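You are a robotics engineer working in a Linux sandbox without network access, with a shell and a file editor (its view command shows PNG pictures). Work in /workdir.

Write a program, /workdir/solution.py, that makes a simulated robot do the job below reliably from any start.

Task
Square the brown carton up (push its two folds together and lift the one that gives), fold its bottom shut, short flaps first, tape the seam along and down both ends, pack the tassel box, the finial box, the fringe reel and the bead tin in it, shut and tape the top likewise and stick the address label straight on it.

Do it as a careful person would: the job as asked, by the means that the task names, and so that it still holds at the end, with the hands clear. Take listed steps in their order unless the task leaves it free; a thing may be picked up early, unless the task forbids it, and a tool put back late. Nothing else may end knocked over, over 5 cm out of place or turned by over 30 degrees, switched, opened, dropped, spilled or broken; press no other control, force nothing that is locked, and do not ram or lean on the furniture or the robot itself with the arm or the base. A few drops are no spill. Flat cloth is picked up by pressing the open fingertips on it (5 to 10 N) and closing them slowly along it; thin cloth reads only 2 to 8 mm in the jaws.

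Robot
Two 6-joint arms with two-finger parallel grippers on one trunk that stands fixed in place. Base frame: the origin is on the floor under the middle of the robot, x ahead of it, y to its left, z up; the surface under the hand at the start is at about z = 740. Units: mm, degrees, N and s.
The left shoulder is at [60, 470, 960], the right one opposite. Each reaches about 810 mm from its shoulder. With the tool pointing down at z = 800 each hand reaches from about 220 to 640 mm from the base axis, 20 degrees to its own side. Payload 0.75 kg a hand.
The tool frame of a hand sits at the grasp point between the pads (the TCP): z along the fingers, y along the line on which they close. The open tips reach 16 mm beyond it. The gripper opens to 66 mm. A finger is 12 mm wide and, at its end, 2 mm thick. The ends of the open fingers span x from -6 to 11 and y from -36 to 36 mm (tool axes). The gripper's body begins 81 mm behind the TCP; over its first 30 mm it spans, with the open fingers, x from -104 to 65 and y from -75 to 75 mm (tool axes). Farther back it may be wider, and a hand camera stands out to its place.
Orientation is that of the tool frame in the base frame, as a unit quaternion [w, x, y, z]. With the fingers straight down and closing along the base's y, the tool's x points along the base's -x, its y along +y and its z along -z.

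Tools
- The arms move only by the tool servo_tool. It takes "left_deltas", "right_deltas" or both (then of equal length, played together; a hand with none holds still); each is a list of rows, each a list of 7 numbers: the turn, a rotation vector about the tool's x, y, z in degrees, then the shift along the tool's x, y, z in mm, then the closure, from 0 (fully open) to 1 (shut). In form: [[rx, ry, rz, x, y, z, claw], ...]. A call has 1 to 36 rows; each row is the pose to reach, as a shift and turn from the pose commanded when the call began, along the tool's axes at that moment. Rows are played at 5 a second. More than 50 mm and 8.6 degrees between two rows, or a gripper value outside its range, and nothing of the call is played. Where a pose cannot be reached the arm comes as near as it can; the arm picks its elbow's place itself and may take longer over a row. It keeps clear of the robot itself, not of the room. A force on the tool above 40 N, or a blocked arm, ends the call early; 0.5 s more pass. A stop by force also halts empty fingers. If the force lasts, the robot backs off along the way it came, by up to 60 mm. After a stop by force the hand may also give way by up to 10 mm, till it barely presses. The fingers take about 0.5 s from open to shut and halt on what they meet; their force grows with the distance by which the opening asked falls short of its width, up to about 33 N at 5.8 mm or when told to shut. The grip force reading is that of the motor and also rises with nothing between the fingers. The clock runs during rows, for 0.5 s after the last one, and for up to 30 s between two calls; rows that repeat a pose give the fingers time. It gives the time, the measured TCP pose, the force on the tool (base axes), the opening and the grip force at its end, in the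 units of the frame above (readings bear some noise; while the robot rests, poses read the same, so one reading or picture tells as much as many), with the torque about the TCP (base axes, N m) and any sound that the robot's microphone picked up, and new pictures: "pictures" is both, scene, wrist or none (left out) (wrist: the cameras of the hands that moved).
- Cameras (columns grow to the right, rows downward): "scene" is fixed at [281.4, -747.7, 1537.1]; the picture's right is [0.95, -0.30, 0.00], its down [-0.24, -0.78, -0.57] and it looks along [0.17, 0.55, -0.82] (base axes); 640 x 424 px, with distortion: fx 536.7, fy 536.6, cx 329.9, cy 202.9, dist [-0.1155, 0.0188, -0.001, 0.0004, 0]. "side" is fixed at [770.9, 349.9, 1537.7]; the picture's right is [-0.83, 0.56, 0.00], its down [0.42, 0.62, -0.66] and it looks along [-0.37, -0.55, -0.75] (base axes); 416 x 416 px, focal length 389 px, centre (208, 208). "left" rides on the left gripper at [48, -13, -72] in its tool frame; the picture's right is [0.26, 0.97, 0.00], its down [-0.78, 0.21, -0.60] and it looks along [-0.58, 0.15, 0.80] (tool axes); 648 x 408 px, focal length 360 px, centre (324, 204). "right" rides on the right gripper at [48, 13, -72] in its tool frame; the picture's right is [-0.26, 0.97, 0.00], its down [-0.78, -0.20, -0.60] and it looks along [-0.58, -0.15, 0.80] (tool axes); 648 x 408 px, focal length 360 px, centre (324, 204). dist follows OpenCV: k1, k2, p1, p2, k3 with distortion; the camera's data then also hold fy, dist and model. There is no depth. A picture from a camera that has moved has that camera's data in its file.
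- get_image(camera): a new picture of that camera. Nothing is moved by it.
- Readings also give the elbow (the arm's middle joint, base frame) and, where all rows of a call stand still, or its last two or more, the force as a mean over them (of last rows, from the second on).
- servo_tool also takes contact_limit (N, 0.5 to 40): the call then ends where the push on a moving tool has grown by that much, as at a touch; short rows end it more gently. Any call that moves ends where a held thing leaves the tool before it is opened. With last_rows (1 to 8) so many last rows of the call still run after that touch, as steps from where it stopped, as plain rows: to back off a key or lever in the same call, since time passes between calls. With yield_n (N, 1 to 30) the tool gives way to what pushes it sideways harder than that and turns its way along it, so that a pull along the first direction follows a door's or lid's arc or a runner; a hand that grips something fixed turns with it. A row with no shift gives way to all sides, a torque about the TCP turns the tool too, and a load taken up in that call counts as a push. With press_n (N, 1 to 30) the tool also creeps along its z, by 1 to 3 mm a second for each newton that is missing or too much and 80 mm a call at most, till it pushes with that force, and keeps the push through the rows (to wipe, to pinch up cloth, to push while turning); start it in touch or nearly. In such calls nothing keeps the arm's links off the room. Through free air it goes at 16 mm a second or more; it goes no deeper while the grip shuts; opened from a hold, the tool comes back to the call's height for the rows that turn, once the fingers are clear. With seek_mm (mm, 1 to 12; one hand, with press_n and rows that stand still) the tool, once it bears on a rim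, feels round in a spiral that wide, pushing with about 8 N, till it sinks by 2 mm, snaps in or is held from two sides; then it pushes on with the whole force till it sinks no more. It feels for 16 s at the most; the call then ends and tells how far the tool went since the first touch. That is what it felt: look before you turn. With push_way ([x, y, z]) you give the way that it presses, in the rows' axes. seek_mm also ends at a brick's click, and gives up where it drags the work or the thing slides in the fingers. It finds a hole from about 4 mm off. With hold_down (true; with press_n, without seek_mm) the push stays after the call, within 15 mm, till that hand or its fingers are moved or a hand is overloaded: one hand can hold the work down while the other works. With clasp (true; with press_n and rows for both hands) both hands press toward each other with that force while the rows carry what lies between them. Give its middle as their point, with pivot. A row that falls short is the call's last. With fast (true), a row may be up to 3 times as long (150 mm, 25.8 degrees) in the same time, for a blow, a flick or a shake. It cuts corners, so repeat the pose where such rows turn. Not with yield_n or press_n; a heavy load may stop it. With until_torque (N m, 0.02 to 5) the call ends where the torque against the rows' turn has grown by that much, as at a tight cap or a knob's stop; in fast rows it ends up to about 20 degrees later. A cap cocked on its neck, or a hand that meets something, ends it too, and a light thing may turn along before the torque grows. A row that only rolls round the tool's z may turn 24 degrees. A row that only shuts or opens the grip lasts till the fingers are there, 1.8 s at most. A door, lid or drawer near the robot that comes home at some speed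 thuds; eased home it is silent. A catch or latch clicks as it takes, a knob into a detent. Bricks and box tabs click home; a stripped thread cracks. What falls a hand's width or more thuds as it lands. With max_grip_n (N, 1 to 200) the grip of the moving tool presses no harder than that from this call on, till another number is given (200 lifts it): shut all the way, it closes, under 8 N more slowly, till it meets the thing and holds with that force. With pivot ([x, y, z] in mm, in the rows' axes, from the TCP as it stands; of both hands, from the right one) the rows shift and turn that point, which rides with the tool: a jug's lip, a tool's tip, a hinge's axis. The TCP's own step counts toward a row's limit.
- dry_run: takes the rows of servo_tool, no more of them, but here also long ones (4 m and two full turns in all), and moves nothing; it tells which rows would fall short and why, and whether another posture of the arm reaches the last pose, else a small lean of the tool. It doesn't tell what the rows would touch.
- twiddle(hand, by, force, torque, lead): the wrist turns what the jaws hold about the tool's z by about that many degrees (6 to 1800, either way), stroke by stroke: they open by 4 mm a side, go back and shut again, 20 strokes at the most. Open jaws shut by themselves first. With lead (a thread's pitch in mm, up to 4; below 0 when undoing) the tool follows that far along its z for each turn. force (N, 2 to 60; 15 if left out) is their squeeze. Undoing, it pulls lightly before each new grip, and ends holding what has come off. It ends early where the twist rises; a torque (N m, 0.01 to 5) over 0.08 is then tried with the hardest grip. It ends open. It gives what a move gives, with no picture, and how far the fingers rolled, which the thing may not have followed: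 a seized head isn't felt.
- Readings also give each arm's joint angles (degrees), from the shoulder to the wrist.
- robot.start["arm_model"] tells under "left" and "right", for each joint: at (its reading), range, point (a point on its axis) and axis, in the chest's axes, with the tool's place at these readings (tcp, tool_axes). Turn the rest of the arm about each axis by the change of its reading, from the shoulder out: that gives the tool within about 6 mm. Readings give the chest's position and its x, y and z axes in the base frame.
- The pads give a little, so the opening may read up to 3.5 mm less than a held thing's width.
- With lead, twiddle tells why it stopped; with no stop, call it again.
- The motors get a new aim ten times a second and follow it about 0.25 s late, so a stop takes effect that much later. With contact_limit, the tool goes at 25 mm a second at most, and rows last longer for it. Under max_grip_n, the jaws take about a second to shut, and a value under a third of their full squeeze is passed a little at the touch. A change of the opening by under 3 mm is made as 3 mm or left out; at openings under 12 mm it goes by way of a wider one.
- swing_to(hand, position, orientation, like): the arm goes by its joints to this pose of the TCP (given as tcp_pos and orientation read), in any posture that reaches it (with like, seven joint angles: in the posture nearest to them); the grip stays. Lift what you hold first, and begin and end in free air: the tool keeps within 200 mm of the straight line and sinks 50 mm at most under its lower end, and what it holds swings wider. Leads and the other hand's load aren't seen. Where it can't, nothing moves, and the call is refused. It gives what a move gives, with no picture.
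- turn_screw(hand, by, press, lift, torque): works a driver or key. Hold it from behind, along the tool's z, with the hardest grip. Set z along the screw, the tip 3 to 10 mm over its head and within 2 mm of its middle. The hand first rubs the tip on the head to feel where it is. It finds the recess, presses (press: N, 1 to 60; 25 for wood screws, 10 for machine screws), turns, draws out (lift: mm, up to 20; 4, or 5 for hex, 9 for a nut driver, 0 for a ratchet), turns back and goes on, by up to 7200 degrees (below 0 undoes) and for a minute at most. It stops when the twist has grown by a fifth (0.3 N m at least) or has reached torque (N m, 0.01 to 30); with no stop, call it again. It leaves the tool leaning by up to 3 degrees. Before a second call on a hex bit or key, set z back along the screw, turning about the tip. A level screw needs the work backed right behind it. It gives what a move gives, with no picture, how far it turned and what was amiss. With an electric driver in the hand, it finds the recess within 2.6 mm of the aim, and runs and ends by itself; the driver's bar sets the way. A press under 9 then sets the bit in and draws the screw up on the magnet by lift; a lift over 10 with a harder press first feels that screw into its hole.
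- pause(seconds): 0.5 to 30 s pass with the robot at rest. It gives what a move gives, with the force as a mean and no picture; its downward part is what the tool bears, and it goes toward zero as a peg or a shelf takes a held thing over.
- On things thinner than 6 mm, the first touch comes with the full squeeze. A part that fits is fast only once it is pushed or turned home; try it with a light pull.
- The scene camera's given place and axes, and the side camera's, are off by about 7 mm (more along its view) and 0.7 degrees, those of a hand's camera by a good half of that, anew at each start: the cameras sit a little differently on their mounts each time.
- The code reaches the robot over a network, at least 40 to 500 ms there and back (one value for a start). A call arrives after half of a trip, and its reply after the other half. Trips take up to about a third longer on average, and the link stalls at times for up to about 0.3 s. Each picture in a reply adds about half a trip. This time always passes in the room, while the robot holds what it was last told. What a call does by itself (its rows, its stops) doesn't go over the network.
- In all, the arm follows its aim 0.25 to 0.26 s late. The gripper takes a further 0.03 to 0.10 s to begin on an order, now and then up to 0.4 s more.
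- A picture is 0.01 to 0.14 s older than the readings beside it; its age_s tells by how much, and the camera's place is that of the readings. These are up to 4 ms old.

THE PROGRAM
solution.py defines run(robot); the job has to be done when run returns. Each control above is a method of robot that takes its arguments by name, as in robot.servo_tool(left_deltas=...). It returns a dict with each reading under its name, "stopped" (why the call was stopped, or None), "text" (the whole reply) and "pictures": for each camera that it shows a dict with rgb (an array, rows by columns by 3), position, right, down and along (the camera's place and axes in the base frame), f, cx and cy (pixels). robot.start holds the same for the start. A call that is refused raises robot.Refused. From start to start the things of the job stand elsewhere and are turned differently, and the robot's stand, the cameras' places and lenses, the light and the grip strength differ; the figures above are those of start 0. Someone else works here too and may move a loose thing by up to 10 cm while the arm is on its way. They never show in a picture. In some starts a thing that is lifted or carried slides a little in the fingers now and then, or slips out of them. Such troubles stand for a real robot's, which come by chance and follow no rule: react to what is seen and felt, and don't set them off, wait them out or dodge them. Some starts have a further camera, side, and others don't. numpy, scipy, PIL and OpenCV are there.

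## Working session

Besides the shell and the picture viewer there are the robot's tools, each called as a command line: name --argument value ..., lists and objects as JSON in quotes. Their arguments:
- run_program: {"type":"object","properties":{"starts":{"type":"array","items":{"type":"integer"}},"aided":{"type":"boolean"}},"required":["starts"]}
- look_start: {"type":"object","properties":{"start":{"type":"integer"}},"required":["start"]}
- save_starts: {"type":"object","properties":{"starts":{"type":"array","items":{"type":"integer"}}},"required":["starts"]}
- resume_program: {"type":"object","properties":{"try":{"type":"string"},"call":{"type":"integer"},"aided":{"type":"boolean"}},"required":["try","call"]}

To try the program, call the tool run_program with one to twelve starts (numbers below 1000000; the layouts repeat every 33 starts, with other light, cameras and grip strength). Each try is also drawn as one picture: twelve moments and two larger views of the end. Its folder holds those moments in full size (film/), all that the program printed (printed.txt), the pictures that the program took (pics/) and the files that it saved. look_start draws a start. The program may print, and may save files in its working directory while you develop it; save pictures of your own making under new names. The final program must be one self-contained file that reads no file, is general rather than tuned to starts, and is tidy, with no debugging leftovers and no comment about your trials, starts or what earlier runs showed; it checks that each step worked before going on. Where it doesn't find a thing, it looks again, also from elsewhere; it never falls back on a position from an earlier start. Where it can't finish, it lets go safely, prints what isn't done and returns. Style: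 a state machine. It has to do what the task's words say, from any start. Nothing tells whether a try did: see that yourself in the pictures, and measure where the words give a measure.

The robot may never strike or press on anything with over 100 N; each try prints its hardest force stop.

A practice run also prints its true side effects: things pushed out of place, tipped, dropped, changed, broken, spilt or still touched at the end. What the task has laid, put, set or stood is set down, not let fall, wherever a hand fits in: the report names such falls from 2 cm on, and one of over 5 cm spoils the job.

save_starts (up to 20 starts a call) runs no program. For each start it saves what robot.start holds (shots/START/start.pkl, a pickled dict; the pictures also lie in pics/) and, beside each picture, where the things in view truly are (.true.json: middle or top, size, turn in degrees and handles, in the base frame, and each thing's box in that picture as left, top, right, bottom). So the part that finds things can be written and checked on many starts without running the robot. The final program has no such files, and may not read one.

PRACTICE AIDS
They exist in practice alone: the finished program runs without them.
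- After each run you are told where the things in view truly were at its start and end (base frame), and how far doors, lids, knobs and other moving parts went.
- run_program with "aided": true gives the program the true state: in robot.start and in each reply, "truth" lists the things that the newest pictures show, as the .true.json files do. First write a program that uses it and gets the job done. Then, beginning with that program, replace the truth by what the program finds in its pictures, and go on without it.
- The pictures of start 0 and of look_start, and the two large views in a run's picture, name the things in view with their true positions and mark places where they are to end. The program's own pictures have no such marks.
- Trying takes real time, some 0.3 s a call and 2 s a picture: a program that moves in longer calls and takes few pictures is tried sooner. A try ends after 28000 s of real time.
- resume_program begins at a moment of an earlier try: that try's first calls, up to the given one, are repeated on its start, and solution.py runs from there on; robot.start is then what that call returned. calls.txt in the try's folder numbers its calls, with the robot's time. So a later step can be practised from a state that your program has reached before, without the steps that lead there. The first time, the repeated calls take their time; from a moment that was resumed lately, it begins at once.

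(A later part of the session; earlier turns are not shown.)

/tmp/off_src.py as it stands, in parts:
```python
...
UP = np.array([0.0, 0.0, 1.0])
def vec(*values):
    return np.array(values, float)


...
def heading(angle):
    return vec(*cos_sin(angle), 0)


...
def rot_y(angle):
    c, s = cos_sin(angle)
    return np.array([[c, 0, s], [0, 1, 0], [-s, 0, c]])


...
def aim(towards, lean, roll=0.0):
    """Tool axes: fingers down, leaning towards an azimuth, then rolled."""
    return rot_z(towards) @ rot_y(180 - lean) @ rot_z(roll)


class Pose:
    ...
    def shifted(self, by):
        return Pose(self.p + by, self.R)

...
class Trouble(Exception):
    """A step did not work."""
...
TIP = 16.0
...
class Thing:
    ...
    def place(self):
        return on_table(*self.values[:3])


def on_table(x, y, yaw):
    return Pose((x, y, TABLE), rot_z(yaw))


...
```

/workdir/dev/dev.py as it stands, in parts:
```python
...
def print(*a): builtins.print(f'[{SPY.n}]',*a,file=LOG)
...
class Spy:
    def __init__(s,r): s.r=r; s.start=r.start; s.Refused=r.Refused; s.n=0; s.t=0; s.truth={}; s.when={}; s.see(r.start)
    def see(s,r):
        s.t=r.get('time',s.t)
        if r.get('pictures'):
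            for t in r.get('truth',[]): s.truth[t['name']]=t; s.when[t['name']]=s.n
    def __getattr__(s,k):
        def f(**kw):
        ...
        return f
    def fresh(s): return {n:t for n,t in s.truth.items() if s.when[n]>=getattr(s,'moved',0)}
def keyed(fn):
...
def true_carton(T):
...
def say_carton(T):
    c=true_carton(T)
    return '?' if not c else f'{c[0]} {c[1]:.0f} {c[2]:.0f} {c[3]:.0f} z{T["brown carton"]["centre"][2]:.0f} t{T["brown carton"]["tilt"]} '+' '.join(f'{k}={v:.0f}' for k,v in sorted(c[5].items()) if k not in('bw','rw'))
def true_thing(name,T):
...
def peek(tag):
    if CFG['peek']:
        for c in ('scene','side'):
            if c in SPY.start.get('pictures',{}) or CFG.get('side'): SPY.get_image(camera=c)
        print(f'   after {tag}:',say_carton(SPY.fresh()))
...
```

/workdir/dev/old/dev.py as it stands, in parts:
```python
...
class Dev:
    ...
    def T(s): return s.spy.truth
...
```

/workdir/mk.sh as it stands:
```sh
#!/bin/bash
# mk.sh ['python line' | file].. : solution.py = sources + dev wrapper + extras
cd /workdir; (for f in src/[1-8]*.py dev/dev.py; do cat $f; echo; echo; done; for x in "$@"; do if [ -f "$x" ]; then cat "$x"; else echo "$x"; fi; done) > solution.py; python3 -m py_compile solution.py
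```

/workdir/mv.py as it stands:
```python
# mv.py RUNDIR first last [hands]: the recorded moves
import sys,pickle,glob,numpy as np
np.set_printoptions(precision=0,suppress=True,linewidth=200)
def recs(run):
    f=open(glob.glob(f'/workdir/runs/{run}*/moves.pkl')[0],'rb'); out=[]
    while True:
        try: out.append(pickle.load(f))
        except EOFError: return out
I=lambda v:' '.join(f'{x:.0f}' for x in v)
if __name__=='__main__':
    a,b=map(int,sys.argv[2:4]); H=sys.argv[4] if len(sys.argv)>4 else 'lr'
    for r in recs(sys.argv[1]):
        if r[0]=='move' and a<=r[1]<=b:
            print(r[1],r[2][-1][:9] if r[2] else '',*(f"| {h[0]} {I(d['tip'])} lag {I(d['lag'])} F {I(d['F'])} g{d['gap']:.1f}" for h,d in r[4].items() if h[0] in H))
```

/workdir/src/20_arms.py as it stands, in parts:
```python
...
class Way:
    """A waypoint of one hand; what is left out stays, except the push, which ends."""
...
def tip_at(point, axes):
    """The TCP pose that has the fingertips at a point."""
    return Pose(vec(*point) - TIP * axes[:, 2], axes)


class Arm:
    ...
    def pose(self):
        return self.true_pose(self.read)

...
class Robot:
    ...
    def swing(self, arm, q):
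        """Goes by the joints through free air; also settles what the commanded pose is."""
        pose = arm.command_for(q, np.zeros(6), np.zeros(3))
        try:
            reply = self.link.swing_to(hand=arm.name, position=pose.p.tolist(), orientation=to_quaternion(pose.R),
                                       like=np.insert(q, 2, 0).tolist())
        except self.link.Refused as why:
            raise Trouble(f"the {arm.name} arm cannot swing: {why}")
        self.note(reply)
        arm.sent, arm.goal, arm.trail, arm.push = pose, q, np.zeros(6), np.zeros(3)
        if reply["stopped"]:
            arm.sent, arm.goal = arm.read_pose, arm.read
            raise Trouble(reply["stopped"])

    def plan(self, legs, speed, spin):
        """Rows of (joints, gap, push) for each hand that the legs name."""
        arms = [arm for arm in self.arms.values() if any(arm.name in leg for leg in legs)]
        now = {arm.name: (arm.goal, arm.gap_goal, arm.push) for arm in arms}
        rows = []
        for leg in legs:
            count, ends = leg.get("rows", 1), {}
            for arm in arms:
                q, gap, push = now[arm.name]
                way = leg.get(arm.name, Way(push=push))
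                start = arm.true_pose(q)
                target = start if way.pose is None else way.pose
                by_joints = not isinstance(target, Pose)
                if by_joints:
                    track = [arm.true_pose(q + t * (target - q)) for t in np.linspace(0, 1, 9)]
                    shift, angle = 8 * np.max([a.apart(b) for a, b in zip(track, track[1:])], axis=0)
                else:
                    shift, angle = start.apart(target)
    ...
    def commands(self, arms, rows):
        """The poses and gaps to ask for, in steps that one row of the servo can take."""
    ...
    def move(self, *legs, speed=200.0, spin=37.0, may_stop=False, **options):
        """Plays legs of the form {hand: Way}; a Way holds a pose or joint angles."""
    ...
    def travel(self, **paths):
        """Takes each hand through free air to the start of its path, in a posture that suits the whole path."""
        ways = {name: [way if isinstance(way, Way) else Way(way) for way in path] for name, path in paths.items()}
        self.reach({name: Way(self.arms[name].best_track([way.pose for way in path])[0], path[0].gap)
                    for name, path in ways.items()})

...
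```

```bash
cd /workdir; awk '/^def run/,0' runs/010_start18/solution.py | head -30; cat runs/010_start18/printed.txt | cut -c1-150 | head -22; awk '/^def run/,0' runs/014_start18/solution.py | head -30; cat runs/014_start18/printed.txt | cut -c1-150 | head -14
```

```text
def run(robot):
    d=Dev(robot,state=(8,35)); r=d.r; L,R=r.left,r.right
    X=436; yh=-193; RR=aim(90,35)
    def arc(th0,th1):
        r.go(R,*[tip_at((X,yh-160*np.cos(np.radians(t))+3,743+160*np.sin(np.radians(t))),RR) for t in np.linspace(th0,th1,5)[1:]]); d.show(['right']); d.pic('side',tag=str(th1))
    arc(60,54);arc(54,48);arc(48,40);arc(40,30)
    r.go(R,R.aimed.shifted(vec(0,-80,30)),speed=75); d.show(); d.pic('side',tag='off')
    d.spy.pause(seconds=10); d.pic('side',tag='later'); d.save()
    d.spy.pause(seconds=20); d.pic('side','right','left',tag='later'); d.save()


[36]  r tip [ 441.5 -294.1  875.2] err [  5.1 -10.    2.8] [-0.2 -0.7 -1.2] F [ 2.3 -5.6 10.1] gap 66.0 j [   9   15  112   43   53 -107]
[37] 54 F [445.0, -63.0, 742.0] -90.0 0 in [400.0, -64.0, 828.0] -90.0 bb=0 bt=0 bw=129 fb=0 lb=1 lt=0 lw=51 rb=-0
[38]  r tip [ 441.  -306.3  863.7] err [ 4.7 -9.1  1.9] [-0.3 -0.7 -0.9] F [ 2.1 -5.8  9.4] gap 66.0 j [   7   16  113   44   52 -110]
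[39] 48 F [445.0, -63.0, 742.0] -90.0 0 in [400.0, -64.0, 828.0] -90.0 bb=0 bt=0 bw=135 fb=0 lb=1 lt=0 lw=45 rb=-0
[40]  r tip [ 439.6 -321.8  846. ] err [ 3.4 -9.1  0.2] [-0.5 -0.7 -0.7] F [ 1.8 -4.9  6.3] gap 66.0 j [   4   18  115   44   51 -114]
[41] 40 F [445.0, -63.0, 742.0] -90.0 0 in [400.0, -64.0, 828.0] -90.0 bb=0 bt=0 bw=143 fb=0 lb=1 lt=0 lw=37 rb=-0
[42]  r tip [ 438.3 -337.   821.9] err [ 2.1 -8.3 -1. ] [-0.4 -0.5 -0.6] F [-0.5 -4.5  3.8] gap 66.0 j [   2   21  116   46   50 -120]
[43] 30 F [445.0, -63.0, 742.0] -90.0 0 in [400.0, -64.0, 828.0] -90.0 bb=0 bw=153 fb=0 ft=0 lb=1 lt=0 lw=27 rb=-0
[44]  l tip [426.   49.4 750. ] err [4.8 1.4 3. ] [ 0.1 -0.4  0.3] F [-5.7  6.6  4.1] gap 65.6 j [ 42  45  82  31  40 -70]
[44]  r tip [ 434.9 -409.5  851.6] err [-1.  -1.  -1.4] [-0.   0.2  0.2] F [-1.8  0.2 -4.5] gap 66.0 j [  -9   18  114   39   60 -123]
[45] off F [443.0, -66.0, 742.0] -89.0 0 in [399.0, -67.0, 828.0] -89.0 bw=168 fb=0 ft=0 lb=1 lt=0 lw=12 rb=-0
[47] later F [443.0, -67.0, 742.0] -89.0 0 in [399.0, -68.0, 828.0] -89.0 bw=168 fb=0 ft=0 lb=1 lt=0 lw=12 rb=-0
== checkpoint 47 
[51] later F [443.0, -68.0, 742.0] -89.0 0 in [399.0, -69.0, 828.0] -89.0 bw=168 fb=0 ft=0 lb=1 lt=0 lw=12 rb=-0 rw=12
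== checkpoint 51 
def run(robot):
    d=Dev(robot,state=(13,83)); r=d.r; L,R=r.left,r.right
    C=frame(d); A=C.yaw
    def at(t,k=8,z=0,lean=25):
        RR=aim(90+A,lean,90); low=C((0,-120-170*np.cos(np.radians(t))+k,738+170*np.sin(np.radians(t))+z))
        return tip_at(low+RR[:,1]*30*np.sign(RR[2,1]),RR)
    r.go(R,at(2,-15,60),at(2,-15,5),at(2,8,5),speed=60); d.show(); d.save()
    def arc(th0,th1,**k):
        r.go(R,*[at(t,**k) for t in np.linspace(th0,th1,5)[1:]]); d.show(); d.pic('side',tag=str(th1)); d.save()
    arc(2,15,k=10,z=5)
    arc(15,40,k=10,z=3)
    if d.T['brown carton left wall']['now']<10: return
    arc(40,70,k=10);arc(70,92,k=12,z=-4)
    r.go(R,Way(at(92,8,-10,10),push=(0,0,-10))); d.show(); d.pic('side','scene',tag='press')
    r.go(L,L.aimed.shifted(vec(-30,60,20)),L.aimed.shifted(vec(-80,200,160))); d.pic('side',tag='leftoff'); d.save()
    for t0,t1 in((92,120),(120,145),(145,165)):
        r.go(R,*[Way(at(t,8,3,3),push=(0,0,-10)) for t in np.linspace(t0,t1,5)[1:]]); d.show(['right']); d.pic('side',tag=str(t1)); d.save()
    r.go(R,*[Way(at(t,8,6,3)) for t in np.linspace(165,100,8)[1:]]); d.pic('side',tag='100')
    r.go(R,R.aimed.shifted(vec(0,-40,50)),speed=75); d.pic('side',tag='off'); d.save()


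[84]  l tip [356.  -22.7 745.8] err [ 1.9 -0.1  1.8] [ 0.1 -0.3 -0.4] F [-3.3  5.9  3.5] gap 0.0 j [51 44 91 64 24 -1]
[84]  r tip [ 357.4 -405.4  760.4] err [-0.2 -3.9 -1.2] [-0.1  0.2 -0.5] F [ 3.2 -5.1  1.2] gap 60.5 j [ -5  20 134  44  35 -41]
== checkpoint 84 
[85]  l tip [356.9 -22.2 745.8] err [2.7 0.4 1.8] [ 0.1 -0.3 -0.3] F [-3.5  6.4  4.3] gap 0.0 j [51 44 91 64 24 -1]
[85]  r tip [ 357.5 -399.7  798.3] err [-0.2 -5.8 -1.3] [-0.4  0.1 -0.7] F [-1.7 -4.6 -6.5] gap 60.5 j [ -3  12 134  38  40 -32]
[86] 15 F [362.0, -144.0, 742.0] -91.0 0 in [317.0, -143.0, 829.0] -91.0 bb=0 bt=0 bw=164 lb=0 lt=0 lw=16 rb=0 rt=0 rw=16
== checkpoint 86 
[87]  l tip [356.6 -21.8 744.7] err [2.5 0.8 0.7] [ 0.2 -0.3 -0.4] F [-3.4  5.4  3.2] gap 0.0 j [51 45 91 64 24 -1]
[87]  r tip [ 359.  -362.4  862.1] err [ 0.7 -2.5 -0.8] [-0.4  0.  -0.3] F [-1.  -2.  -6.2] gap 60.3 j [  4   2 130  32  49 -16]
[88] 40 F [362.0, -144.0, 742.0] -91.0 0 in [318.0, -144.0, 829.0] -91.0 bb=0 bt=0 bw=138 lb=0 lt=0 lw=42 rb=0 rt=0 rw=42
== checkpoint 88 
[89]  l tip [356.6 -21.8 744.7] err [2.5 0.8 0.7] [ 0.2 -0.3 -0.4] F [-2.3  5.   2.5] gap 0.0 j [51 45 91 64 24 -1]
[89]  r tip [ 359.3 -290.   908.2] err [-0.3 -2.2 -2.2] [-0.  -0.1 -0.2] F [-0.3 -1.7 -5.2] gap 60.3 j [ 18  -2 124  29  52   2]
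[90] 70 F [362.0, -146.0, 743.0] -91.0 0 in [318.0, -145.0, 830.0] -91.0 bb=0 bt=0 bw=107 lb=0 lt=0 lw=73 rb=0 rt=0 rw=73
```

```bash
cd /workdir; awk '/^def run/,0' runs/008_start18/solution.py | head -30; cat runs/008_start18/printed.txt | cut -c1-150 | head -32;  awk '/^def run/,0' runs/013_start18/solution.py | head -24; grep -A3 "def frame" runs/014_start18/solution.py
```

```text
def run(robot):
    d=Dev(robot,state=(7,16)); r=d.r; L,R=r.left,r.right
    X=435; yl=5; yh=-235
    R0=aim(90,10)
    r.go(R,Way(R.joints_for(tip_at((X,yh-185,860),R0))),tip_at((X,yh-185,760),R0)); r.go(R,tip_at((X,yh-185,745),R0),speed=40); d.show(['right'])
    r.go(R,tip_at((X,yh-130,745),R0),speed=60); d.pic('side',tag='pushed')
    c=vec(*d.T['brown carton']['centre']); X=c[0]; yl=c[1]+120; yh=c[1]-120
    RL=aim(-90,25); RR=aim(90,35)
    def both(l,rr,**k): r.move({'left':Way(tip_at(l,RL),**k),'right':Way(tip_at(rr,RR))},speed=60)
    r.move({'left':Way(L.joints_for(tip_at((X-15,yl+15,860),RL)))})
    for z in (770,750,747,744):
        both((X-15,yl+15,z),(X,yh-185,z)); d.show(tag=str(z))
    both((X-15,yl+15,747),(X,yh-185,747)); d.save()
    both((X-15,yl+1,747),(X,yh-163,747)); d.show(); d.pic('right','side',tag='push')
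    for th0,th1 in ((2,12),(12,30),(30,60),(60,90),(90,110)):
        r.go(R,*[tip_at((X,yh-160*np.cos(np.radians(t))+3,743+160*np.sin(np.radians(t))),RR) for t in np.linspace(th0,th1,8)[1:]]); d.show(['right']); d.pic('side',tag=str(th1)); d.save()
    r.go(R,R.aimed.shifted(vec(0,-200,30)),speed=75); d.pic('scene','side',tag='off')
    d.spy.pause(seconds=10); d.pic('side',tag='later')


[18]  r tip [ 435.3 -420.3  745.1] err [ 0.3 -0.3  0.1] [-0.2 -0.1  0. ] F [2.1 1.  3.7] gap 66.0 j [   2   28  116   16   35 -100]
[20] pushed F [436.0, -73.0, 742.0] -90.0 0 in [391.0, -73.0, 829.0] -90.0 bb=0 bt=0 bw=178 fb=0 ft=0 lb=0 lw=2
[22] 770 l tip [419.6  59.4 770.9] err [-1.4 -2.6  0.9] [-0.  -0.  -0.4] F [ 2.7 -2.2  3.2] gap 65.6 j [ 41  41  86  32  41 -71]
[22] 770 r tip [ 435.4 -377.9  768.9] err [-0.6  0.2 -1. ] [-0.3  0.   0.1] F [-7.9  1.1  4.2] gap 66.0 j [  -4   30  116   48   48 -131]
[23] 750 l tip [419.2  60.  750.6] err [-1.8 -2.   0.6] [-0.  -0.1 -0.3] F [-1.4  0.7  3.5] gap 65.6 j [ 41  43  86  33  39 -73]
[23] 750 r tip [ 435.4 -377.9  750.5] err [-0.6  0.1  0.6] [-0.1  0.   0.3] F [-6.8  0.7  5.4] gap 66.0 j [  -4   33  115   50   46 -134]
[24] 747 l tip [418.9  60.2 748.1] err [-2.1 -1.8  1.1] [ 0.   0.  -0.3] F [-2.9  1.4  3. ] gap 65.6 j [ 41  44  86  33  39 -74]
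[24] 747 r tip [ 435.5 -377.8  747. ] err [-0.5  0.2  0. ] [-0.1  0.2  0. ] F [-5.5  0.5  4.8] gap 66.0 j [  -4   33  115   50   46 -134]
[25] 744 l tip [417.7  61.  744.4] err [-3.2 -1.1  0.4] [ 0.2  0.3 -0.3] F [-5.9  4.6  4.5] gap 65.6 j [ 41  44  86  33  39 -74]
[25] 744 r tip [ 435.7 -377.7  746.2] err [-0.3  0.2  2.2] [0.1 0.1 0. ] F [-9.  -0.9 12. ] gap 66.0 j [  -4   34  115   50   46 -135]
== checkpoint 26 
[27]  l tip [423.3  49.7 749.1] err [2.2 1.7 2.1] [ 0.1 -0.   0.3] F [-9.1 10.9  4.3] gap 65.6 j [ 42  45  83  32  40 -70]
[27]  r tip [ 438.  -359.8  746.6] err [ 2.  -3.7 -0.4] [-0.3 -0.1 -0.3] F [ 7.  -4.  -4.2] gap 66.0 j [  -2   33  115   52   44 -133]
[29] push F [437.0, -67.0, 742.0] -90.0 0 in [392.0, -67.0, 828.0] -90.0 bt=0 bw=178 fb=0 lb=0 lt=0 lw=2 rb=-0 rt=-0 rw=2
[30]  r tip [ 438.5 -358.4  773. ] err [  2.4 -11.7  -3.1] [-0.7  0.1 -1.1] F [ 5.8 -5.9 -7. ] gap 66.0 j [  -1   29  116   49   46 -128]
[31] 12 F [437.0, -67.0, 749.0] -90.0 3 in [392.0, -61.0, 835.0] -90.0 bt=0 bw=178 fb=0 lb=0 lt=0 lw=2 rb=-0 rt=-0 rw=2
== checkpoint 31 
[32]  r tip [ 443.4 -351.9  819.8] err [  7.  -23.1  -3.1] [-1.  -0.4 -1.9] F [ -2.2 -11.4  -5.7] gap 66.0 j [   0   22  115   45   50 -120]
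[33] 30 F [437.0, -65.0, 762.0] -90.0 10 in [393.0, -50.0, 848.0] -90.0 bt=0 bw=178 fb=0 lb=0 lt=0 lw=2 rb=-0 rt=-0 rw=2
== checkpoint 33 
[34]  r tip [ 442.8 -283.3  883.3] err [  6.4 -13.2   1.8] [-0.6 -0.8 -1.1] F [-2.  -7.8 -0.6] gap 66.0 j [  10   15  111   42   53 -104]
[35] 60 F [445.0, -63.0, 742.0] -90.0 0 in [400.0, -63.0, 828.0] -90.0 bw=125 fb=0 lb=1 lt=0 lw=55 rb=-0 rt=-0 rw=55
== checkpoint 35 
[36]  r tip [ 467.3 -238.6  907.6] err [ 30.1 -48.3   4.8] [-1.1 -1.9 -4.7] F [ -7.  -27.6  12.2] gap 65.8 j [ 17  16 104  39  51 -91]
[37] 90 F [448.0, -63.0, 742.0] -90.0 0 in [403.0, -63.0, 828.0] -90.0 bt=0 bw=108 lb=1 lt=0 lw=72 rb=-0 rt=-0 rw=72
== checkpoint 37 
   ! 38 servo_tool ['stopped in row 3 (right hand): the arm was blocked (hand on something outside); the commanded pose is now the measured one']
Traceback (most recent call last):
def run(robot):
    d=Dev(robot,state=(12,75)); r=d.r; L,R=r.left,r.right
    RL=aim(-85,38,-90)
    r.go(L,L.aimed.shifted(vec(-30,20,20)),L.aimed.shifted(vec(-50,40,140)))
    R0=aim(90,0)
    r.go(R,tip_at((447,-200,900),R0),tip_at((447,-200,790),R0))
    r.go(R,Way(tip_at((447,-200,752),R0),push=(0,0,-8)),speed=60)
    r.go(R,Way(tip_at((355,-305,752),R0),push=(0,0,-8)),speed=60); d.show(['right'])
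    r.go(R,R.pose.shifted(vec(0,10,130))); d.pic('side',tag='dragged')
    C=frame(d); A=C.yaw
    RL=aim(-85+A,38,-90); RR=aim(90+A,25,90)
    r.go(L,tip_at(C((-10,135,860)),RL),tip_at(C((-10,135,760)),RL),tip_at(C((-10,124,744)),RL))
    def at(t,k=8,z=0,lean=25):
        RR=aim(90+A,lean,90); low=C((0,-120-170*np.cos(np.radians(t))+k,738+170*np.sin(np.radians(t))+z))
        return tip_at(low+RR[:,1]*30*np.sign(RR[2,1]),RR)
    r.go(R,Way(R.joints_for(at(34,-20,70)),gap=60),at(34,-20),at(34)); d.save()
    def arc(th0,th1,**k):
        r.go(R,*[at(t,**k) for t in np.linspace(th0,th1,5)[1:]]); d.show(); d.pic('side',tag=str(th1)); d.save()
    arc(34,70,k=10);arc(70,92,k=12,z=-4)
    r.go(R,Way(at(92,8,-10,10),push=(0,0,-14))); d.show(); d.pic('side','scene',tag='press')
    r.go(L,L.aimed.shifted(vec(-30,60,20)),L.aimed.shifted(vec(-80,200,160))); d.pic('side',tag='leftoff'); d.save()
    for t0,t1 in((92,120),(120,145),(145,165)):
        r.go(R,*[Way(at(t,8,3,3),push=(0,0,-14)) for t in np.linspace(t0,t1,5)[1:]]); d.show(['right']); d.pic('side',tag=str(t1)); d.save()
    r.go(R,*[Way(at(t,8,6,3)) for t in np.linspace(165,100,8)[1:]]); d.pic('side',tag='100')
def frame(d):
    i=d.T['brown carton inside']; C=Pose(vec(*i['top'])*vec(1,1,0),rot_z(i['yaw']+90)); return Pose(C((45,0,0)),C.R)
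def run(robot):
    d=Dev(robot,state=(13,83)); r=d.r; L,R=r.left,r.right
```

```bash
cd /workdir; python3 - <<'E'
p='src/20_arms.py'; s=open(p).read()
s=s.replace("""                for arm in arms:
                    arm.sent, arm.goal, arm.push = arm.read_pose, arm.read, np.zeros(3)
                    arm.gap_goal""","""                self.halted()
                for arm in arms:
                    arm.gap_goal""")
s=s.replace("""            arm.sent, arm.goal = arm.read_pose, arm.read
            raise Trouble(reply["stopped"])
""","""            self.halted()
            raise Trouble(reply["stopped"])

    def halted(self):
        \"\"\"A stop leaves both hands commanded to where they are.\"\"\"
        for arm in self.arms.values():
            arm.sent, arm.goal, arm.push = arm.read_pose, arm.read, np.zeros(3)
""")
open(p,'w').write(s)
E
cat > dev/x1.py <<'E'
def experiment(job):
    r=job.robot; L,R=r.left,r.right
    def wall():
        peek('x'); c=true_carton(SPY.truth); return c
    def attempt(ll,lz,rl,rroll,rgap,P,top):
        c=wall(); place=on_table(c[1]-3.5,c[2]-2.5,c[3]); print('TRY',ll,lz,rl,rroll,rgap,P,top)
        def left(out=0,h=0,p=0,phi=0): return Way(tip_at(place((124+out,0,lz+h)),aim(place.yaw+180,ll,-90 if ll>30 else 0)),0,-p*place.R@rot_y(phi)[:,0])
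        def right(out=0,h=0,p=0,phi=0):
            ax=aim(0,rl,rroll); tip=vec(120,0,3.5)+rot_y(phi)@vec(-410-(3 if rgap else 6)-out,0,0+h)
            return Way(place@tip_at(tip+rgap/2*np.sign(ax[2,1])*ax[:,1]*(rroll!=0),ax),rgap,p*place.R@rot_y(phi)[:,0])
        r.travel(left=[left(20,60),left()],right=[right(15,60),right(),right(phi=top)])
        r.move({'left':left(11,16),'right':right(12,16),'speed':90},{'left':left(8),'right':right(10)},{'left':left(),'right':right()},speed=40)
        r.move({'left':left(p=P),'right':right(p=P),'rows':6},{'rows':2})
        for a in np.arange(0,top,5):
            r.move(*[{'left':left(p=P,phi=f),'right':right(p=P,phi=f)} for f in (a+2.5,a+5)],speed=25,may_stop=True)
            c=wall()
            if c[4]>6: break
        else: r.move({'left':left(p=P/2),'right':right(p=P/2)},speed=50)
        r.move({'left':Way(L.pose.shifted(place.R@vec(15,0,10))),'right':Way(R.pose.shifted(place.R@vec(-70,0,-10 if c[4]>6 else 10))),'speed':50},{'left':left(30,80),'right':right(30,130)})
        return wall()[4]>5
    for v in VARIANTS:
        if attempt(*v): break
VARIANTS=[(38,4,15,90,60,20,15),(16,3,15,90,60,20,15),(16,3,3,0,0,20,15)]
E
grep square runs/055_start18/ck.txt | head -1; echo "055_start18 50" > dev/resume.txt; ./mk.sh dev/x1.py
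```

```text
50 99.2 square_up
```

resume_program --try "055_start18" --call 50 --aided true

```text
start 18: the program ran to its end; ended at 100 s after 2 calls; force stops 0; side effects: none; picture: runs/056_start18/film.png
truly, at the start (base frame, mm): brown carton middle [435.0, -115.0, 742.0], turned -90.0 degrees; tassel box middle [305.0, 103.0, 755.0], turned 164.0 degrees; brown carton inside top [390.0, -115.0, 828.0], turned -90.0 degrees; finial box middle [437.0, 223.0, 757.0], turned -154.0 degrees; fringe reel middle [431.0, 52.0, 759.0], turned 13.0 degrees; bead tin middle [343.0, 252.0, 757.0], turned -142.0 degrees; address label middle [540.0, 130.0, 815.0], turned -90.0 degrees; brown carton front bottom flap middle [341.0, -115.0, 742.0], turned to 0.0 degrees (shut 90.0, open 0.0); brown carton left wall middle [435.0, -80.0, 749.0], turned to 2.0 degrees (shut 90.0, open 0.0); brown carton left bottom flap middle [345.0, -80.0, 749.0], turned to 0.0 degrees (shut 90.0, open 0.0); brown carton back wall middle [435.0, -285.0, 752.0], turned to 178.0 degrees (shut 90.0, open 0.0); brown carton back bottom flap middle [341.0, -285.0, 752.0], turned to 0.0 degrees (shut 90.0, open 0.0); brown carton left top flap middle [525.0, -80.0, 749.0], turned to 0.0 degrees (shut 90.0, open 0.0); brown carton front top flap middle [529.0, -115.0, 742.0], turned to 0.0 degrees (shut 90.0, open 0.0); brown carton back top flap middle [529.0, -285.0, 752.0], turned to 0.0 degrees (shut 90.0, open 0.0); label feeder middle [566.0, 130.0, 777.0], turned -90.0 degrees
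truly, at the end (base frame, mm): brown carton middle [384.0, -147.0, 742.0], turned -92.0 degrees; tassel box middle [409.0, 317.0, 755.0], turned 151.0 degrees; brown carton inside top [340.0, -145.0, 828.0], turned -92.0 degrees; finial box middle [437.0, 223.0, 757.0], turned -154.0 degrees; fringe reel middle [293.0, 176.0, 759.0], turned -17.0 degrees; bead tin middle [343.0, 252.0, 757.0], turned -142.0 degrees; address label middle [540.0, 130.0, 815.0], turned -90.0 degrees; red tape gun middle [459.0, -533.0, 769.0], turned 5.0 degrees; brown carton left bottom flap middle [296.0, -108.0, 749.0], turned to 0.0 degrees (shut 90.0, open 0.0); brown carton left wall middle [386.0, -111.0, 749.0], turned to 2.0 degrees (shut 90.0, open 0.0); brown carton right wall middle [377.0, -352.0, 745.0], turned to 2.0 degrees (shut 90.0, open 0.0); brown carton right bottom flap middle [287.0, -348.0, 745.0], turned to -0.0 degrees (shut 90.0, open 0.0); brown carton back wall middle [378.0, -316.0, 752.0], turned to 178.0 degrees (shut 90.0, open 0.0); brown carton right top flap middle [467.0, -355.0, 745.0], turned to -0.0 degrees (shut 90.0, open 0.0); brown carton front bottom flap middle [291.0, -143.0, 742.0], turned to 0.0 degrees (shut 90.0, open 0.0); brown carton back bottom flap middle [284.0, -313.0, 752.0], turned to 0.0 degrees (shut 90.0, open 0.0)
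truly, parts that move: brown carton front bottom flap turns from 90 (shut) to 0 (open) degrees: 0 at the start, 0 to 0 on the way, 0 at the end; brown carton left wall turns from 90 (shut) to 0 (open) degrees: 2 at the start, 2 to 2 on the way, 2 at the end; brown carton left bottom flap turns from 90 (shut) to 0 (open) degrees: 0 at the start, 0 to 0 on the way, 0 at the end; brown carton back wall turns from 90 (shut) to 0 (open) degrees: 178 at the start, 178 to 178 on the way, 178 at the end; brown carton back bottom flap turns from 90 (shut) to 0 (open) degrees: 0 at the start, 0 to 0 on the way, 0 at the end; brown carton left top flap turns from 90 (shut) to 0 (open) degrees: 0 at the start, 0 to 0 on the way, 0 at the end; brown carton front top flap turns from 90 (shut) to 0 (open) degrees: 0 at the start, 0 to 0 on the way, 0 at the end; brown carton back top flap turns from 90 (shut) to 0 (open) degrees: 0 at the start, 0 to 0 on the way, 0 at the end
```

```bash
cd /workdir; cut -c1-75 runs/056*/log.txt; python3 mv.py 056 51 200 | cut -c1-120
```

```text
[50] resumed 055_start18 50
[52] CRASH n run
    if 'experiment' in globals(): return experiment(job)
                                         ~~~~~~~~~~^^^^^
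  File "solution.py", line 1980, in experiment
    if attempt(*v): break
       ~~~~~~~^^^^
  File "solution.py", line 1964, in attempt
    c=wall(); place=on_table(c[1]-3.5,c[2]-2.5,c[3]); print('TRY',ll,lz,rl,
  File "solution.py", line 1962, in wall
    peek('x'); c=true_carton(SPY.truth); return c
    ~~~~^^^^^
  File "solution.py", line 1914, in peek
    print(f'   after {tag}:',say_carton(SPY.fresh()))
                                        ~~~~~~~~~^^
  File "solution.py", line 1841, in fresh
    def fresh(s): return {n:t for n,t in s.truth.items() if s.when[n]>=geta
                                                            ^^^^^^^^^^^^^^^
TypeError: '>=' not supported between instances of 'int' and 'function'
```

```bash
cd /workdir; python3 - <<'E'
p='dev/dev.py'; s=open(p).read()
s=s.replace("s.n=0; s.t=0;","s.n=s.moved=0; s.t=0;").replace("getattr(s,'moved',0)","s.moved")
s=s.replace("""            for t in r.get('truth',[]): s.truth[t['name']]=t; s.when[t['name']]=s.n
""","""            T={t['name']:t for t in r.get('truth',[])}; I=T.get('brown carton inside')
            if I and 'brown carton' not in T:
                x,y,z=I['top']; h=heading(I['yaw']+90)
                for z0,k,zf,tilt in ((828.5,45,742,0),(748,86.75,792,90),(921,-86.75,876,90)):
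                    if abs(z-z0)<2.6: T['brown carton']=dict(centre=[x+k*h[0],y+k*h[1],zf],yaw=I['yaw'],tilt=tilt)
            for n,t in T.items(): s.truth[n]=t; s.when[n]=s.n
""")
s=s.replace("return '?' if not c else","return '? '+str(T.get('brown carton left wall',{}).get('now')) if not c else")
open(p,'w').write(s)
E
./mk.sh dev/x1.py
```

```text
(no output)
```

resume_program --try "055_start18" --call 50 --aided true

```text
start 18: the program ran to its end; ended at 168 s after 54 calls; force stops 0; side effects: none; picture: runs/057_start18/film.png
truly, at the start (base frame, mm): brown carton middle [435.0, -115.0, 742.0], turned -90.0 degrees; tassel box middle [305.0, 103.0, 755.0], turned 164.0 degrees; brown carton inside top [390.0, -115.0, 828.0], turned -90.0 degrees; finial box middle [437.0, 223.0, 757.0], turned -154.0 degrees; fringe reel middle [431.0, 52.0, 759.0], turned 13.0 degrees; bead tin middle [343.0, 252.0, 757.0], turned -142.0 degrees; address label middle [540.0, 130.0, 815.0], turned -90.0 degrees; brown carton front bottom flap middle [341.0, -115.0, 742.0], turned to 0.0 degrees (shut 90.0, open 0.0); brown carton left wall middle [435.0, -80.0, 749.0], turned to 2.0 degrees (shut 90.0, open 0.0); brown carton left bottom flap middle [345.0, -80.0, 749.0], turned to 0.0 degrees (shut 90.0, open 0.0); brown carton back wall middle [435.0, -285.0, 752.0], turned to 178.0 degrees (shut 90.0, open 0.0); brown carton back bottom flap middle [341.0, -285.0, 752.0], turned to 0.0 degrees (shut 90.0, open 0.0); brown carton left top flap middle [525.0, -80.0, 749.0], turned to 0.0 degrees (shut 90.0, open 0.0); brown carton front top flap middle [529.0, -115.0, 742.0], turned to 0.0 degrees (shut 90.0, open 0.0); brown carton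 back top flap middle [529.0, -285.0, 752.0], turned to 0.0 degrees (shut 90.0, open 0.0); label feeder middle [566.0, 130.0, 777.0], turned -90.0 degrees
truly, at the end (base frame, mm): brown carton middle [383.0, -136.0, 742.0], turned -90.0 degrees; tassel box middle [409.0, 317.0, 755.0], turned 151.0 degrees; brown carton inside top [338.0, -136.0, 828.0], turned -90.0 degrees; finial box middle [437.0, 223.0, 757.0], turned -154.0 degrees; fringe reel middle [293.0, 176.0, 759.0], turned -17.0 degrees; bead tin middle [343.0, 252.0, 757.0], turned -142.0 degrees; address label middle [540.0, 130.0, 815.0], turned -90.0 degrees; brown carton left wall middle [383.0, -101.0, 749.0], turned to 2.0 degrees (shut 90.0, open 0.0); red tape gun middle [459.0, -533.0, 769.0], turned 5.0 degrees; brown carton left bottom flap middle [293.0, -100.0, 749.0], turned to 0.1 degrees (shut 90.0, open 0.0); brown carton left top flap middle [473.0, -102.0, 749.0], turned to 0.1 degrees (shut 90.0, open 0.0); brown carton right wall middle [381.0, -341.0, 745.0], turned to 2.0 degrees (shut 90.0, open 0.0); brown carton right bottom flap middle [291.0, -340.0, 745.0], turned to -0.0 degrees (shut 90.0, open 0.0); brown carton back wall middle [382.0, -306.0, 752.0], turned to 178.0 degrees (shut 90.0, open 0.0); brown carton front bottom flap middle [289.0, -135.0, 742.0], turned to 0.0 degrees (shut 90.0, open 0.0); brown carton front top flap middle [477.0, -137.0, 742.0], turned to 0.0 degrees (shut 90.0, open 0.0)
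truly, parts that move: brown carton front bottom flap turns from 90 (shut) to 0 (open) degrees: 0 at the start, 0 to 0 on the way, 0 at the end; brown carton left wall turns from 90 (shut) to 0 (open) degrees: 2 at the start, 2 to 2 on the way, 2 at the end; brown carton left bottom flap turns from 90 (shut) to 0 (open) degrees: 0 at the start, 0 to 0.1 on the way, 0.1 at the end; brown carton back wall turns from 90 (shut) to 0 (open) degrees: 178 at the start, 178 to 178 on the way, 178 at the end; brown carton back bottom flap turns from 90 (shut) to 0 (open) degrees: 0 at the start, 0 to 0.2 on the way, 0.2 at the end; brown carton left top flap turns from 90 (shut) to 0 (open) degrees: 0 at the start, 0 to 0.1 on the way, 0.1 at the end; brown carton front top flap turns from 90 (shut) to 0 (open) degrees: 0 at the start, 0 to 0 on the way, 0 at the end; brown carton back top flap turns from 90 (shut) to 0 (open) degrees: 0 at the start, 0 to 0.1 on the way, 0.1 at the end
```

```bash
cd /workdir; sed 's/ [bflr][bt]=-*[0-9]*//g' runs/057*/log.txt | cut -c1-100; python3 mv.py 057 51 200 | cut -c1-120
```

```text
[50] resumed 055_start18 50
[52]    after x: lying 384 -147 88 z742 t0 lw=2
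[52] TRY 38 4 15 90 60 20 15
[58]    after x: lying 385 -150 88 z753 t5 lw=2
[61]    after x: lying 385 -149 88 z763 t10 lw=2
[64]    after x: lying 384 -147 88 z774 t15 lw=2
[68]    after x: lying 385 -149 88 z742 t0 lw=2
[70]    after x: lying 385 -149 88 z742 t0 lw=2
[70] TRY 16 3 15 90 60 20 15
[76]    after x: lying 384 -137 88 z742 t0 lw=2
[79]    after x: lying 384 -137 88 z742 t0 lw=2
[82]    after x: lying 384 -137 88 z742 t0 lw=2
[86]    after x: lying 382 -133 88 z742 t0 lw=2
[88]    after x: lying 382 -133 88 z742 t0 lw=2
[88] TRY 16 3 3 0 0 20 15
[94]    after x: lying 386 -136 88 z754 t5 lw=2
[97]    after x: lying 386 -135 88 z764 t10 lw=2
[100]    after x: lying 387 -135 88 z776 t15 lw=2
[104]    after x: lying 383 -136 90 z742 t0 lw=2
53  | l 385 -6 805 lag -1 -1 1 F -8 7 3 g0.0 | r 372 -428 811 lag 1 0 0 F 2 -1 3 g60.1
54  | l 385 -25 745 lag 0 0 1 F -8 10 4 g0.0 | r 371 -415 750 lag -0 -1 -1 F 1 -1 3 g60.1
55  | l 383 -31 748 lag -2 -5 4 F -7 16 4 g0.0 | r 369 -409 751 lag -2 5 -1 F 1 -6 2 g61.4
56  | l 384 -32 749 lag -1 -7 5 F -3 10 2 g0.0 | r 372 -409 788 lag 0 3 0 F -1 -9 -7 g60.9
59  | l 384 -32 749 lag -1 -6 5 F -5 14 -0 g0.0 | r 371 -404 823 lag -0 3 -0 F -1 -9 -6 g61.2
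62  | l 383 -32 749 lag -2 -7 5 F -8 16 0 g0.0 | r 372 -396 858 lag 0 3 -0 F -2 -10 -5 g61.2
65  | l 386 -31 749 lag 1 -6 5 F -1 5 2 g0.0 | r 369 -410 752 lag -2 3 0 F 2 -2 4 g60.5
66  | l 385 5 821 lag -1 1 -3 F 8 -8 -5 g0.0 | r 369 -444 879 lag -1 -0 -2 F -1 -1 -5 g60.1
71  | l 387 -6 805 lag 1 1 2 F -10 11 2 g0.0 | r 372 -431 810 lag -0 -1 -1 F 3 -1 5 g60.1
72  | l 387 -27 745 lag 1 1 2 F -10 13 3 g0.0 | r 370 -417 750 lag -2 -1 -1 F -2 -0 4 g60.1
73  | l 379 -43 751 lag -7 -16 8 F -2 11 2 g0.0 | r 371 -414 750 lag -2 1 -1 F 0 -10 3 g61.2
74  | l 372 -54 755 lag -14 -27 12 F 0 -2 0 g0.0 | r 369 -398 788 lag -3 15 1 F -2 -1 -6 g60.1
77  | l 372 -55 757 lag -14 -27 14 F -7 10 -0 g0.0 | r 369 -393 824 lag -4 16 1 F -1 -1 -7 g60.1
80  | l 373 -57 757 lag -13 -29 14 F 3 -7 -2 g0.0 | r 369 -386 858 lag -4 16 -1 F -2 -0 -6 g60.1
83  | l 377 -47 753 lag -9 -20 10 F 2 -5 2 g0.0 | r 370 -407 752 lag -2 8 1 F 2 1 3 g60.1
84  | l 385 1 819 lag -2 -2 -4 F 9 -12 -4 g0.0 | r 372 -444 881 lag 0 1 -0 F -0 -1 -5 g60.1
89  | l 383 7 804 lag -0 -2 1 F 2 -5 3 g0.0 | r 369 -447 802 lag 2 -1 -1 F 2 -0 5 g0.0
90  | l 384 -11 744 lag 1 0 1 F -8 12 3 g0.0 | r 365 -433 743 lag -3 -1 -1 F -7 -1 3 g0.0
91  | l 385 -15 746 lag 2 -3 3 F -8 21 2 g0.0 | r 367 -432 742 lag -1 -0 -1 F -5 -10 4 g0.0
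92  | l 388 -16 748 lag 6 -5 5 F -2 13 0 g0.0 | r 370 -431 779 lag 1 -1 -1 F -2 -11 -6 g0.0
95  | l 387 -16 747 lag 4 -5 4 F -8 19 0 g0.0 | r 370 -425 815 lag 2 -0 -0 F -0 -11 -4 g0.0
98  | l 388 -18 748 lag 6 -6 5 F -0 12 -2 g0.0 | r 371 -418 852 lag 2 -1 1 F 0 -11 -2 g0.0
101  | l 389 -14 746 lag 6 -3 3 F -5 12 3 g0.0 | r 368 -431 742 lag -0 0 -1 F 2 -3 4 g0.0
102  | l 381 19 820 lag -3 0 -3 F 6 -7 -4 g0.0 | r 367 -462 871 lag 0 -1 -2 F -0 -1 -7 g0.0
```

```bash
cd /workdir; cat > dev/x1.py <<'E'
def experiment(job):
    r=job.robot; L,R=r.left,r.right
    def wall():
        SPY.get_image(camera='side'); print(say_carton(SPY.fresh())); return true_carton(SPY.truth)
    def attempt(rl,rroll,rgap,rz,Ps,top):
        c=wall(); place=on_table(c[1]-3.5,c[2]-2.5,c[3]); print('TRY',rl,rroll,rgap,rz,Ps,top)
        def left(out=0,h=0,p=0,down=0): return Way(tip_at(place((122+out,0,3+h)),aim(place.yaw+180,38,-90)),0,-p*place.R[:,0]-down*UP)
        def right(out=0,h=0,p=0,phi=0):
            ax=aim(0,rl,rroll); tip=vec(120,0,3.5)+rot_y(phi)@vec(-412-out,0,rz-3.5+h)
            return Way(place@tip_at(tip+rgap/2*np.sign(ax[2,1])*ax[:,1]*(rroll!=0),ax),rgap,p*place.R@rot_y(phi)[:,0])
        r.travel(left=[left(20,60),left()],right=[right(15,60),right(),right(phi=top)])
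        r.move({'left':left(11,16),'right':right(12,16),'speed':90},{'left':left(6),'right':right(14)},{'left':left(0),'right':right(12)},{'left':left(0,0,0,12),'rows':3},{'right':right(-6)},speed=40)
        for P in Ps:
            r.move({'left':left(0,0,0.6*P,12),'right':right(p=P),'rows':4},{'rows':1},may_stop=True)
            r.move(*[{'right':right(p=P,phi=f)} for f in np.arange(2,top+1,2)],speed=40,may_stop=True)
            c=wall()
            if c[4]>6: break
            r.move({'right':right(p=P)},speed=50,may_stop=True)
        else: r.move({'left':left(0,0,0,5),'right':right()},speed=50)
        r.move({'left':Way(L.pose.shifted(place.R@vec(5,0,20))),'right':Way(R.pose.shifted(place.R@vec(-70,0,-10 if c[4]>6 else 10))),'speed':50},{'left':left(30,80),'right':right(30,130)})
        return wall()[4]>5
    for v in VARIANTS:
        if attempt(*v): break
VARIANTS=[(3,90,0,4,(15,22,29,36),14),(35,90,0,9.5,(15,22,29,36),6)]
E
./mk.sh dev/x1.py
```

```text
(no output)
```

resume_program --try "055_start18" --call 50 --aided true

```text
start 18: the program ran to its end; ended at 175 s after 44 calls; force stops 0; side effects: none; picture: runs/058_start18/film.png
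truly, at the start (base frame, mm): brown carton middle [435.0, -115.0, 742.0], turned -90.0 degrees; tassel box middle [305.0, 103.0, 755.0], turned 164.0 degrees; brown carton inside top [390.0, -115.0, 828.0], turned -90.0 degrees; finial box middle [437.0, 223.0, 757.0], turned -154.0 degrees; fringe reel middle [431.0, 52.0, 759.0], turned 13.0 degrees; bead tin middle [343.0, 252.0, 757.0], turned -142.0 degrees; address label middle [540.0, 130.0, 815.0], turned -90.0 degrees; brown carton front bottom flap middle [341.0, -115.0, 742.0], turned to 0.0 degrees (shut 90.0, open 0.0); brown carton left wall middle [435.0, -80.0, 749.0], turned to 2.0 degrees (shut 90.0, open 0.0); brown carton left bottom flap middle [345.0, -80.0, 749.0], turned to 0.0 degrees (shut 90.0, open 0.0); brown carton back wall middle [435.0, -285.0, 752.0], turned to 178.0 degrees (shut 90.0, open 0.0); brown carton back bottom flap middle [341.0, -285.0, 752.0], turned to 0.0 degrees (shut 90.0, open 0.0); brown carton left top flap middle [525.0, -80.0, 749.0], turned to 0.0 degrees (shut 90.0, open 0.0); brown carton front top flap middle [529.0, -115.0, 742.0], turned to 0.0 degrees (shut 90.0, open 0.0); brown carton back top flap middle [529.0, -285.0, 752.0], turned to 0.0 degrees (shut 90.0, open 0.0); label feeder middle [566.0, 130.0, 777.0], turned -90.0 degrees
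truly, at the end (base frame, mm): brown carton middle [377.0, -163.0, 742.0], turned -87.0 degrees; tassel box middle [409.0, 317.0, 755.0], turned 151.0 degrees; brown carton inside top [333.0, -165.0, 828.0], turned -87.0 degrees; finial box middle [437.0, 223.0, 757.0], turned -154.0 degrees; fringe reel middle [293.0, 176.0, 759.0], turned -17.0 degrees; bead tin middle [343.0, 252.0, 757.0], turned -142.0 degrees; address label middle [540.0, 130.0, 815.0], turned -90.0 degrees; brown carton left wall middle [376.0, -128.0, 749.0], turned to 2.0 degrees (shut 90.0, open 0.0); brown carton left top flap middle [465.0, -124.0, 749.0], turned to 0.0 degrees (shut 90.0, open 0.0); brown carton right wall middle [386.0, -368.0, 745.0], turned to 2.0 degrees (shut 90.0, open 0.0); red tape gun middle [481.0, -562.0, 769.0], turned 21.0 degrees; brown carton left bottom flap middle [286.0, -132.0, 749.0], turned to 0.0 degrees (shut 90.0, open 0.0); brown carton back wall middle [385.0, -333.0, 752.0], turned to 178.0 degrees (shut 90.0, open 0.0); brown carton front top flap middle [471.0, -159.0, 742.0], turned to 0.1 degrees (shut 90.0, open 0.0); brown carton back bottom flap middle [291.0, -337.0, 752.0], turned to 0.0 degrees (shut 90.0, open 0.0); label feeder middle [566.0, 130.0, 777.0], turned -90.0 degrees
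truly, parts that move: brown carton front bottom flap turns from 90 (shut) to 0 (open) degrees: 0 at the start, 0 to 0.1 on the way, 0 at the end; brown carton left wall turns from 90 (shut) to 0 (open) degrees: 2 at the start, 2 to 2.3 on the way, 2 at the end; brown carton left bottom flap turns from 90 (shut) to 0 (open) degrees: 0 at the start, 0 to 0 on the way, 0 at the end; brown carton back wall turns from 90 (shut) to 0 (open) degrees: 178 at the start, 177.7 to 178 on the way, 178 at the end; brown carton back bottom flap turns from 90 (shut) to 0 (open) degrees: 0 at the start, 0 to 0 on the way, 0 at the end; brown carton left top flap turns from 90 (shut) to 0 (open) degrees: 0 at the start, 0 to 0 on the way, 0 at the end; brown carton front top flap turns from 90 (shut) to 0 (open) degrees: 0 at the start, 0 to 0.1 on the way, 0.1 at the end; brown carton back top flap turns from 90 (shut) to 0 (open) degrees: 0 at the start, 0 to 0 on the way, 0 at the end
```

```bash
cd /workdir; sed 's/ [bflr][bt]=-*[0-9]*//g' runs/058*/log.txt | cut -c1-100; python3 mv.py 058 51 200 | cut -c1-120
```

```text
[50] resumed 055_start18 50
[51] lying 384 -147 88 z742 t0 lw=2
[51] TRY 3 90 0 4 (15, 22, 29, 36) 14
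[56] lying 385 -141 88 z771 t14 lw=2
[60] lying 386 -141 88 z771 t14 lw=2
[64] lying 386 -141 88 z771 t14 lw=2
[68] lying 387 -141 88 z771 t14 lw=2
[72] lying 387 -145 88 z742 t0 lw=2
[73] lying 387 -145 88 z742 t0 lw=2
[73] TRY 35 90 0 9.5 (15, 22, 29, 36) 6
[78] lying 387 -144 88 z742 t0 lw=2
[82] lying 387 -144 88 z742 t0 lw=2
[86] lying 387 -145 88 z742 t0 lw=2
[90] lying 378 -158 92 z743 t1 lw=2
[94] lying 377 -163 93 z742 t0 lw=2
52  | l 386 -8 804 lag 0 -0 1 F -7 6 3 g0.0 | r 370 -456 804 lag -0 0 -0 F 2 -1 3 g0.0
53  | l 385 -26 742 lag 0 2 -1 F -4 7 13 g0.0 | r 369 -440 743 lag -1 -5 -1 F -8 -5 3 g0.0
54  | l 385 -26 742 lag 1 1 -1 F -3 9 12 g0.0 | r 370 -440 743 lag -0 1 -1 F -1 -6 2 g0.0
55  | l 386 -26 742 lag 1 2 -1 F -3 11 13 g0.0 | r 369 -425 843 lag -1 4 -1 F -2 -6 -6 g0.0
57  | l 386 -26 742 lag 1 2 -1 F -4 10 12 g0.0 | r 371 -440 744 lag 1 1 -0 F 2 -6 4 g0.0
58  | l 386 -26 742 lag 1 1 -1 F -3 12 12 g0.0 | r 371 -440 743 lag 1 1 -1 F 4 -9 4 g0.0
59  | l 386 -27 742 lag 1 1 -1 F -4 12 12 g0.0 | r 371 -425 842 lag 1 4 -1 F -2 -10 -4 g0.0
61  | l 386 -26 742 lag 2 1 -1 F -3 12 11 g0.0 | r 371 -440 745 lag 1 1 1 F 2 -8 3 g0.0
62  | l 386 -26 742 lag 1 1 -1 F -4 15 10 g0.0 | r 370 -440 744 lag 0 1 -0 F 1 -12 4 g0.0
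63  | l 386 -27 742 lag 1 1 -1 F -4 15 11 g0.0 | r 371 -425 844 lag 0 4 0 F -2 -15 -3 g0.0
65  | l 386 -26 742 lag 1 1 -1 F -4 14 11 g0.0 | r 371 -440 744 lag 1 1 0 F 2 -12 4 g0.0
66  | l 387 -26 743 lag 2 1 -0 F -4 17 12 g0.0 | r 371 -440 744 lag 0 2 -0 F 1 -16 4 g0.0
67  | l 387 -26 742 lag 2 1 -1 F -4 16 12 g0.0 | r 373 -424 844 lag 2 5 0 F -3 -17 -1 g0.0
69  | l 387 -26 742 lag 2 1 -1 F -4 16 10 g0.0 | r 371 -440 744 lag 1 1 0 F 1 -18 4 g0.0
70  | l 388 -27 742 lag 3 1 -1 F -3 5 4 g0.0 | r 371 -442 743 lag 0 -0 -1 F 2 1 3 g0.0
71  | l 385 2 821 lag -1 -0 -2 F 8 -9 -5 g0.0 | r 370 -473 875 lag 1 -1 1 F -1 -2 -7 g0.0
74  | l 389 -5 803 lag 0 1 0 F -6 7 4 g0.0 | r 372 -455 809 lag -1 -1 -1 F 2 -1 4 g0.0
75  | l 387 -24 742 lag -0 2 -1 F -6 9 14 g0.0 | r 378 -439 753 lag 5 -5 4 F 6 -5 2 g0.0
76  | l 388 -23 742 lag 0 2 -1 F -3 12 11 g0.0 | r 375 -434 756 lag 2 6 7 F -3 -2 7 g0.0
77  | l 388 -23 742 lag 0 2 -1 F -4 12 12 g0.0 | r 370 -424 794 lag -3 12 1 F 6 -1 -7 g0.0
79  | l 388 -24 742 lag -0 2 -1 F -2 10 12 g0.0 | r 371 -424 756 lag -2 15 6 F -8 2 16 g0.0
80  | l 388 -25 742 lag -0 1 -1 F -6 14 11 g0.0 | r 371 -424 756 lag -2 15 6 F -5 -1 14 g0.0
81  | l 388 -25 742 lag 0 0 -1 F -5 13 11 g0.0 | r 368 -418 794 lag -5 18 1 F 6 -2 -6 g0.0
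83  | l 388 -26 742 lag 0 -0 -1 F -6 12 10 g0.0 | r 370 -419 757 lag -3 21 7 F -7 4 18 g0.0
84  | l 388 -26 741 lag -0 -0 -2 F -6 15 9 g0.0 | r 371 -418 757 lag -3 21 8 F -9 -1 18 g0.0
85  | l 387 -27 742 lag -1 -1 -1 F -5 13 9 g0.0 | r 367 -413 796 lag -7 24 3 F 6 -2 -6 g0.0
87  | l 387 -28 742 lag -1 -2 -1 F -6 11 8 g0.0 | r 364 -412 755 lag -10 27 5 F -7 2 8 g0.0
88  | l 370 -40 742 lag -18 -14 -1 F -4 5 5 g0.0 | r 365 -411 755 lag -8 28 5 F -6 1 4 g0.0
89  | l 370 -40 743 lag -17 -15 -0 F -5 6 5 g0.0 | r 364 -407 797 lag -9 29 4 F 6 -2 -6 g0.0
91  | l 370 -40 742 lag -18 -14 -1 F -4 6 5 g0.0 | r 364 -408 756 lag -9 31 6 F -5 2 5 g0.0
92  | l 370 -40 742 lag -18 -14 -1 F 3 -11 2 g0.0 | r 371 -434 750 lag -2 6 0 F -3 3 2 g0.0
93  | l 390 3 820 lag 1 -1 -3 F 9 -9 -5 g0.0 | r 372 -471 879 lag -0 -2 -1 F -1 0 -6 g0.0
```

```bash
cd /workdir; python3 - <<'E'
p='dev/x1.py'; s=open(p).read()
s=s.replace("print(say_carton(SPY.fresh())); return true_carton(SPY.truth)","c=true_carton(SPY.truth); print('wall',c[4],'z',SPY.truth['brown carton']['centre'][2],'FR',R.force,'FL',L.force,'tips',L.pose((0,0,TIP)),R.pose((0,0,TIP))); return c")
s=s.replace("""            r.move(*[{'right':right(p=P,phi=f)} for f in np.arange(2,top+1,2)],speed=40,may_stop=True)
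            c=wall()
""","""            for f in np.linspace(0,top,5)[1:]:
                r.move({'right':right(p=P,phi=f)},speed=40,may_stop=True)
                c=wall()
                if c[4]>6: break
""")
s=s.replace("VARIANTS=[(3,90,0,4,(15,22,29,36),14),(35,90,0,9.5,(15,22,29,36),6)]","VARIANTS=[(3,90,0,4,(40,50,60,68),16)]")
open(p,'w').write(s)
E
./mk.sh dev/x1.py
```

```text
(no output)
```

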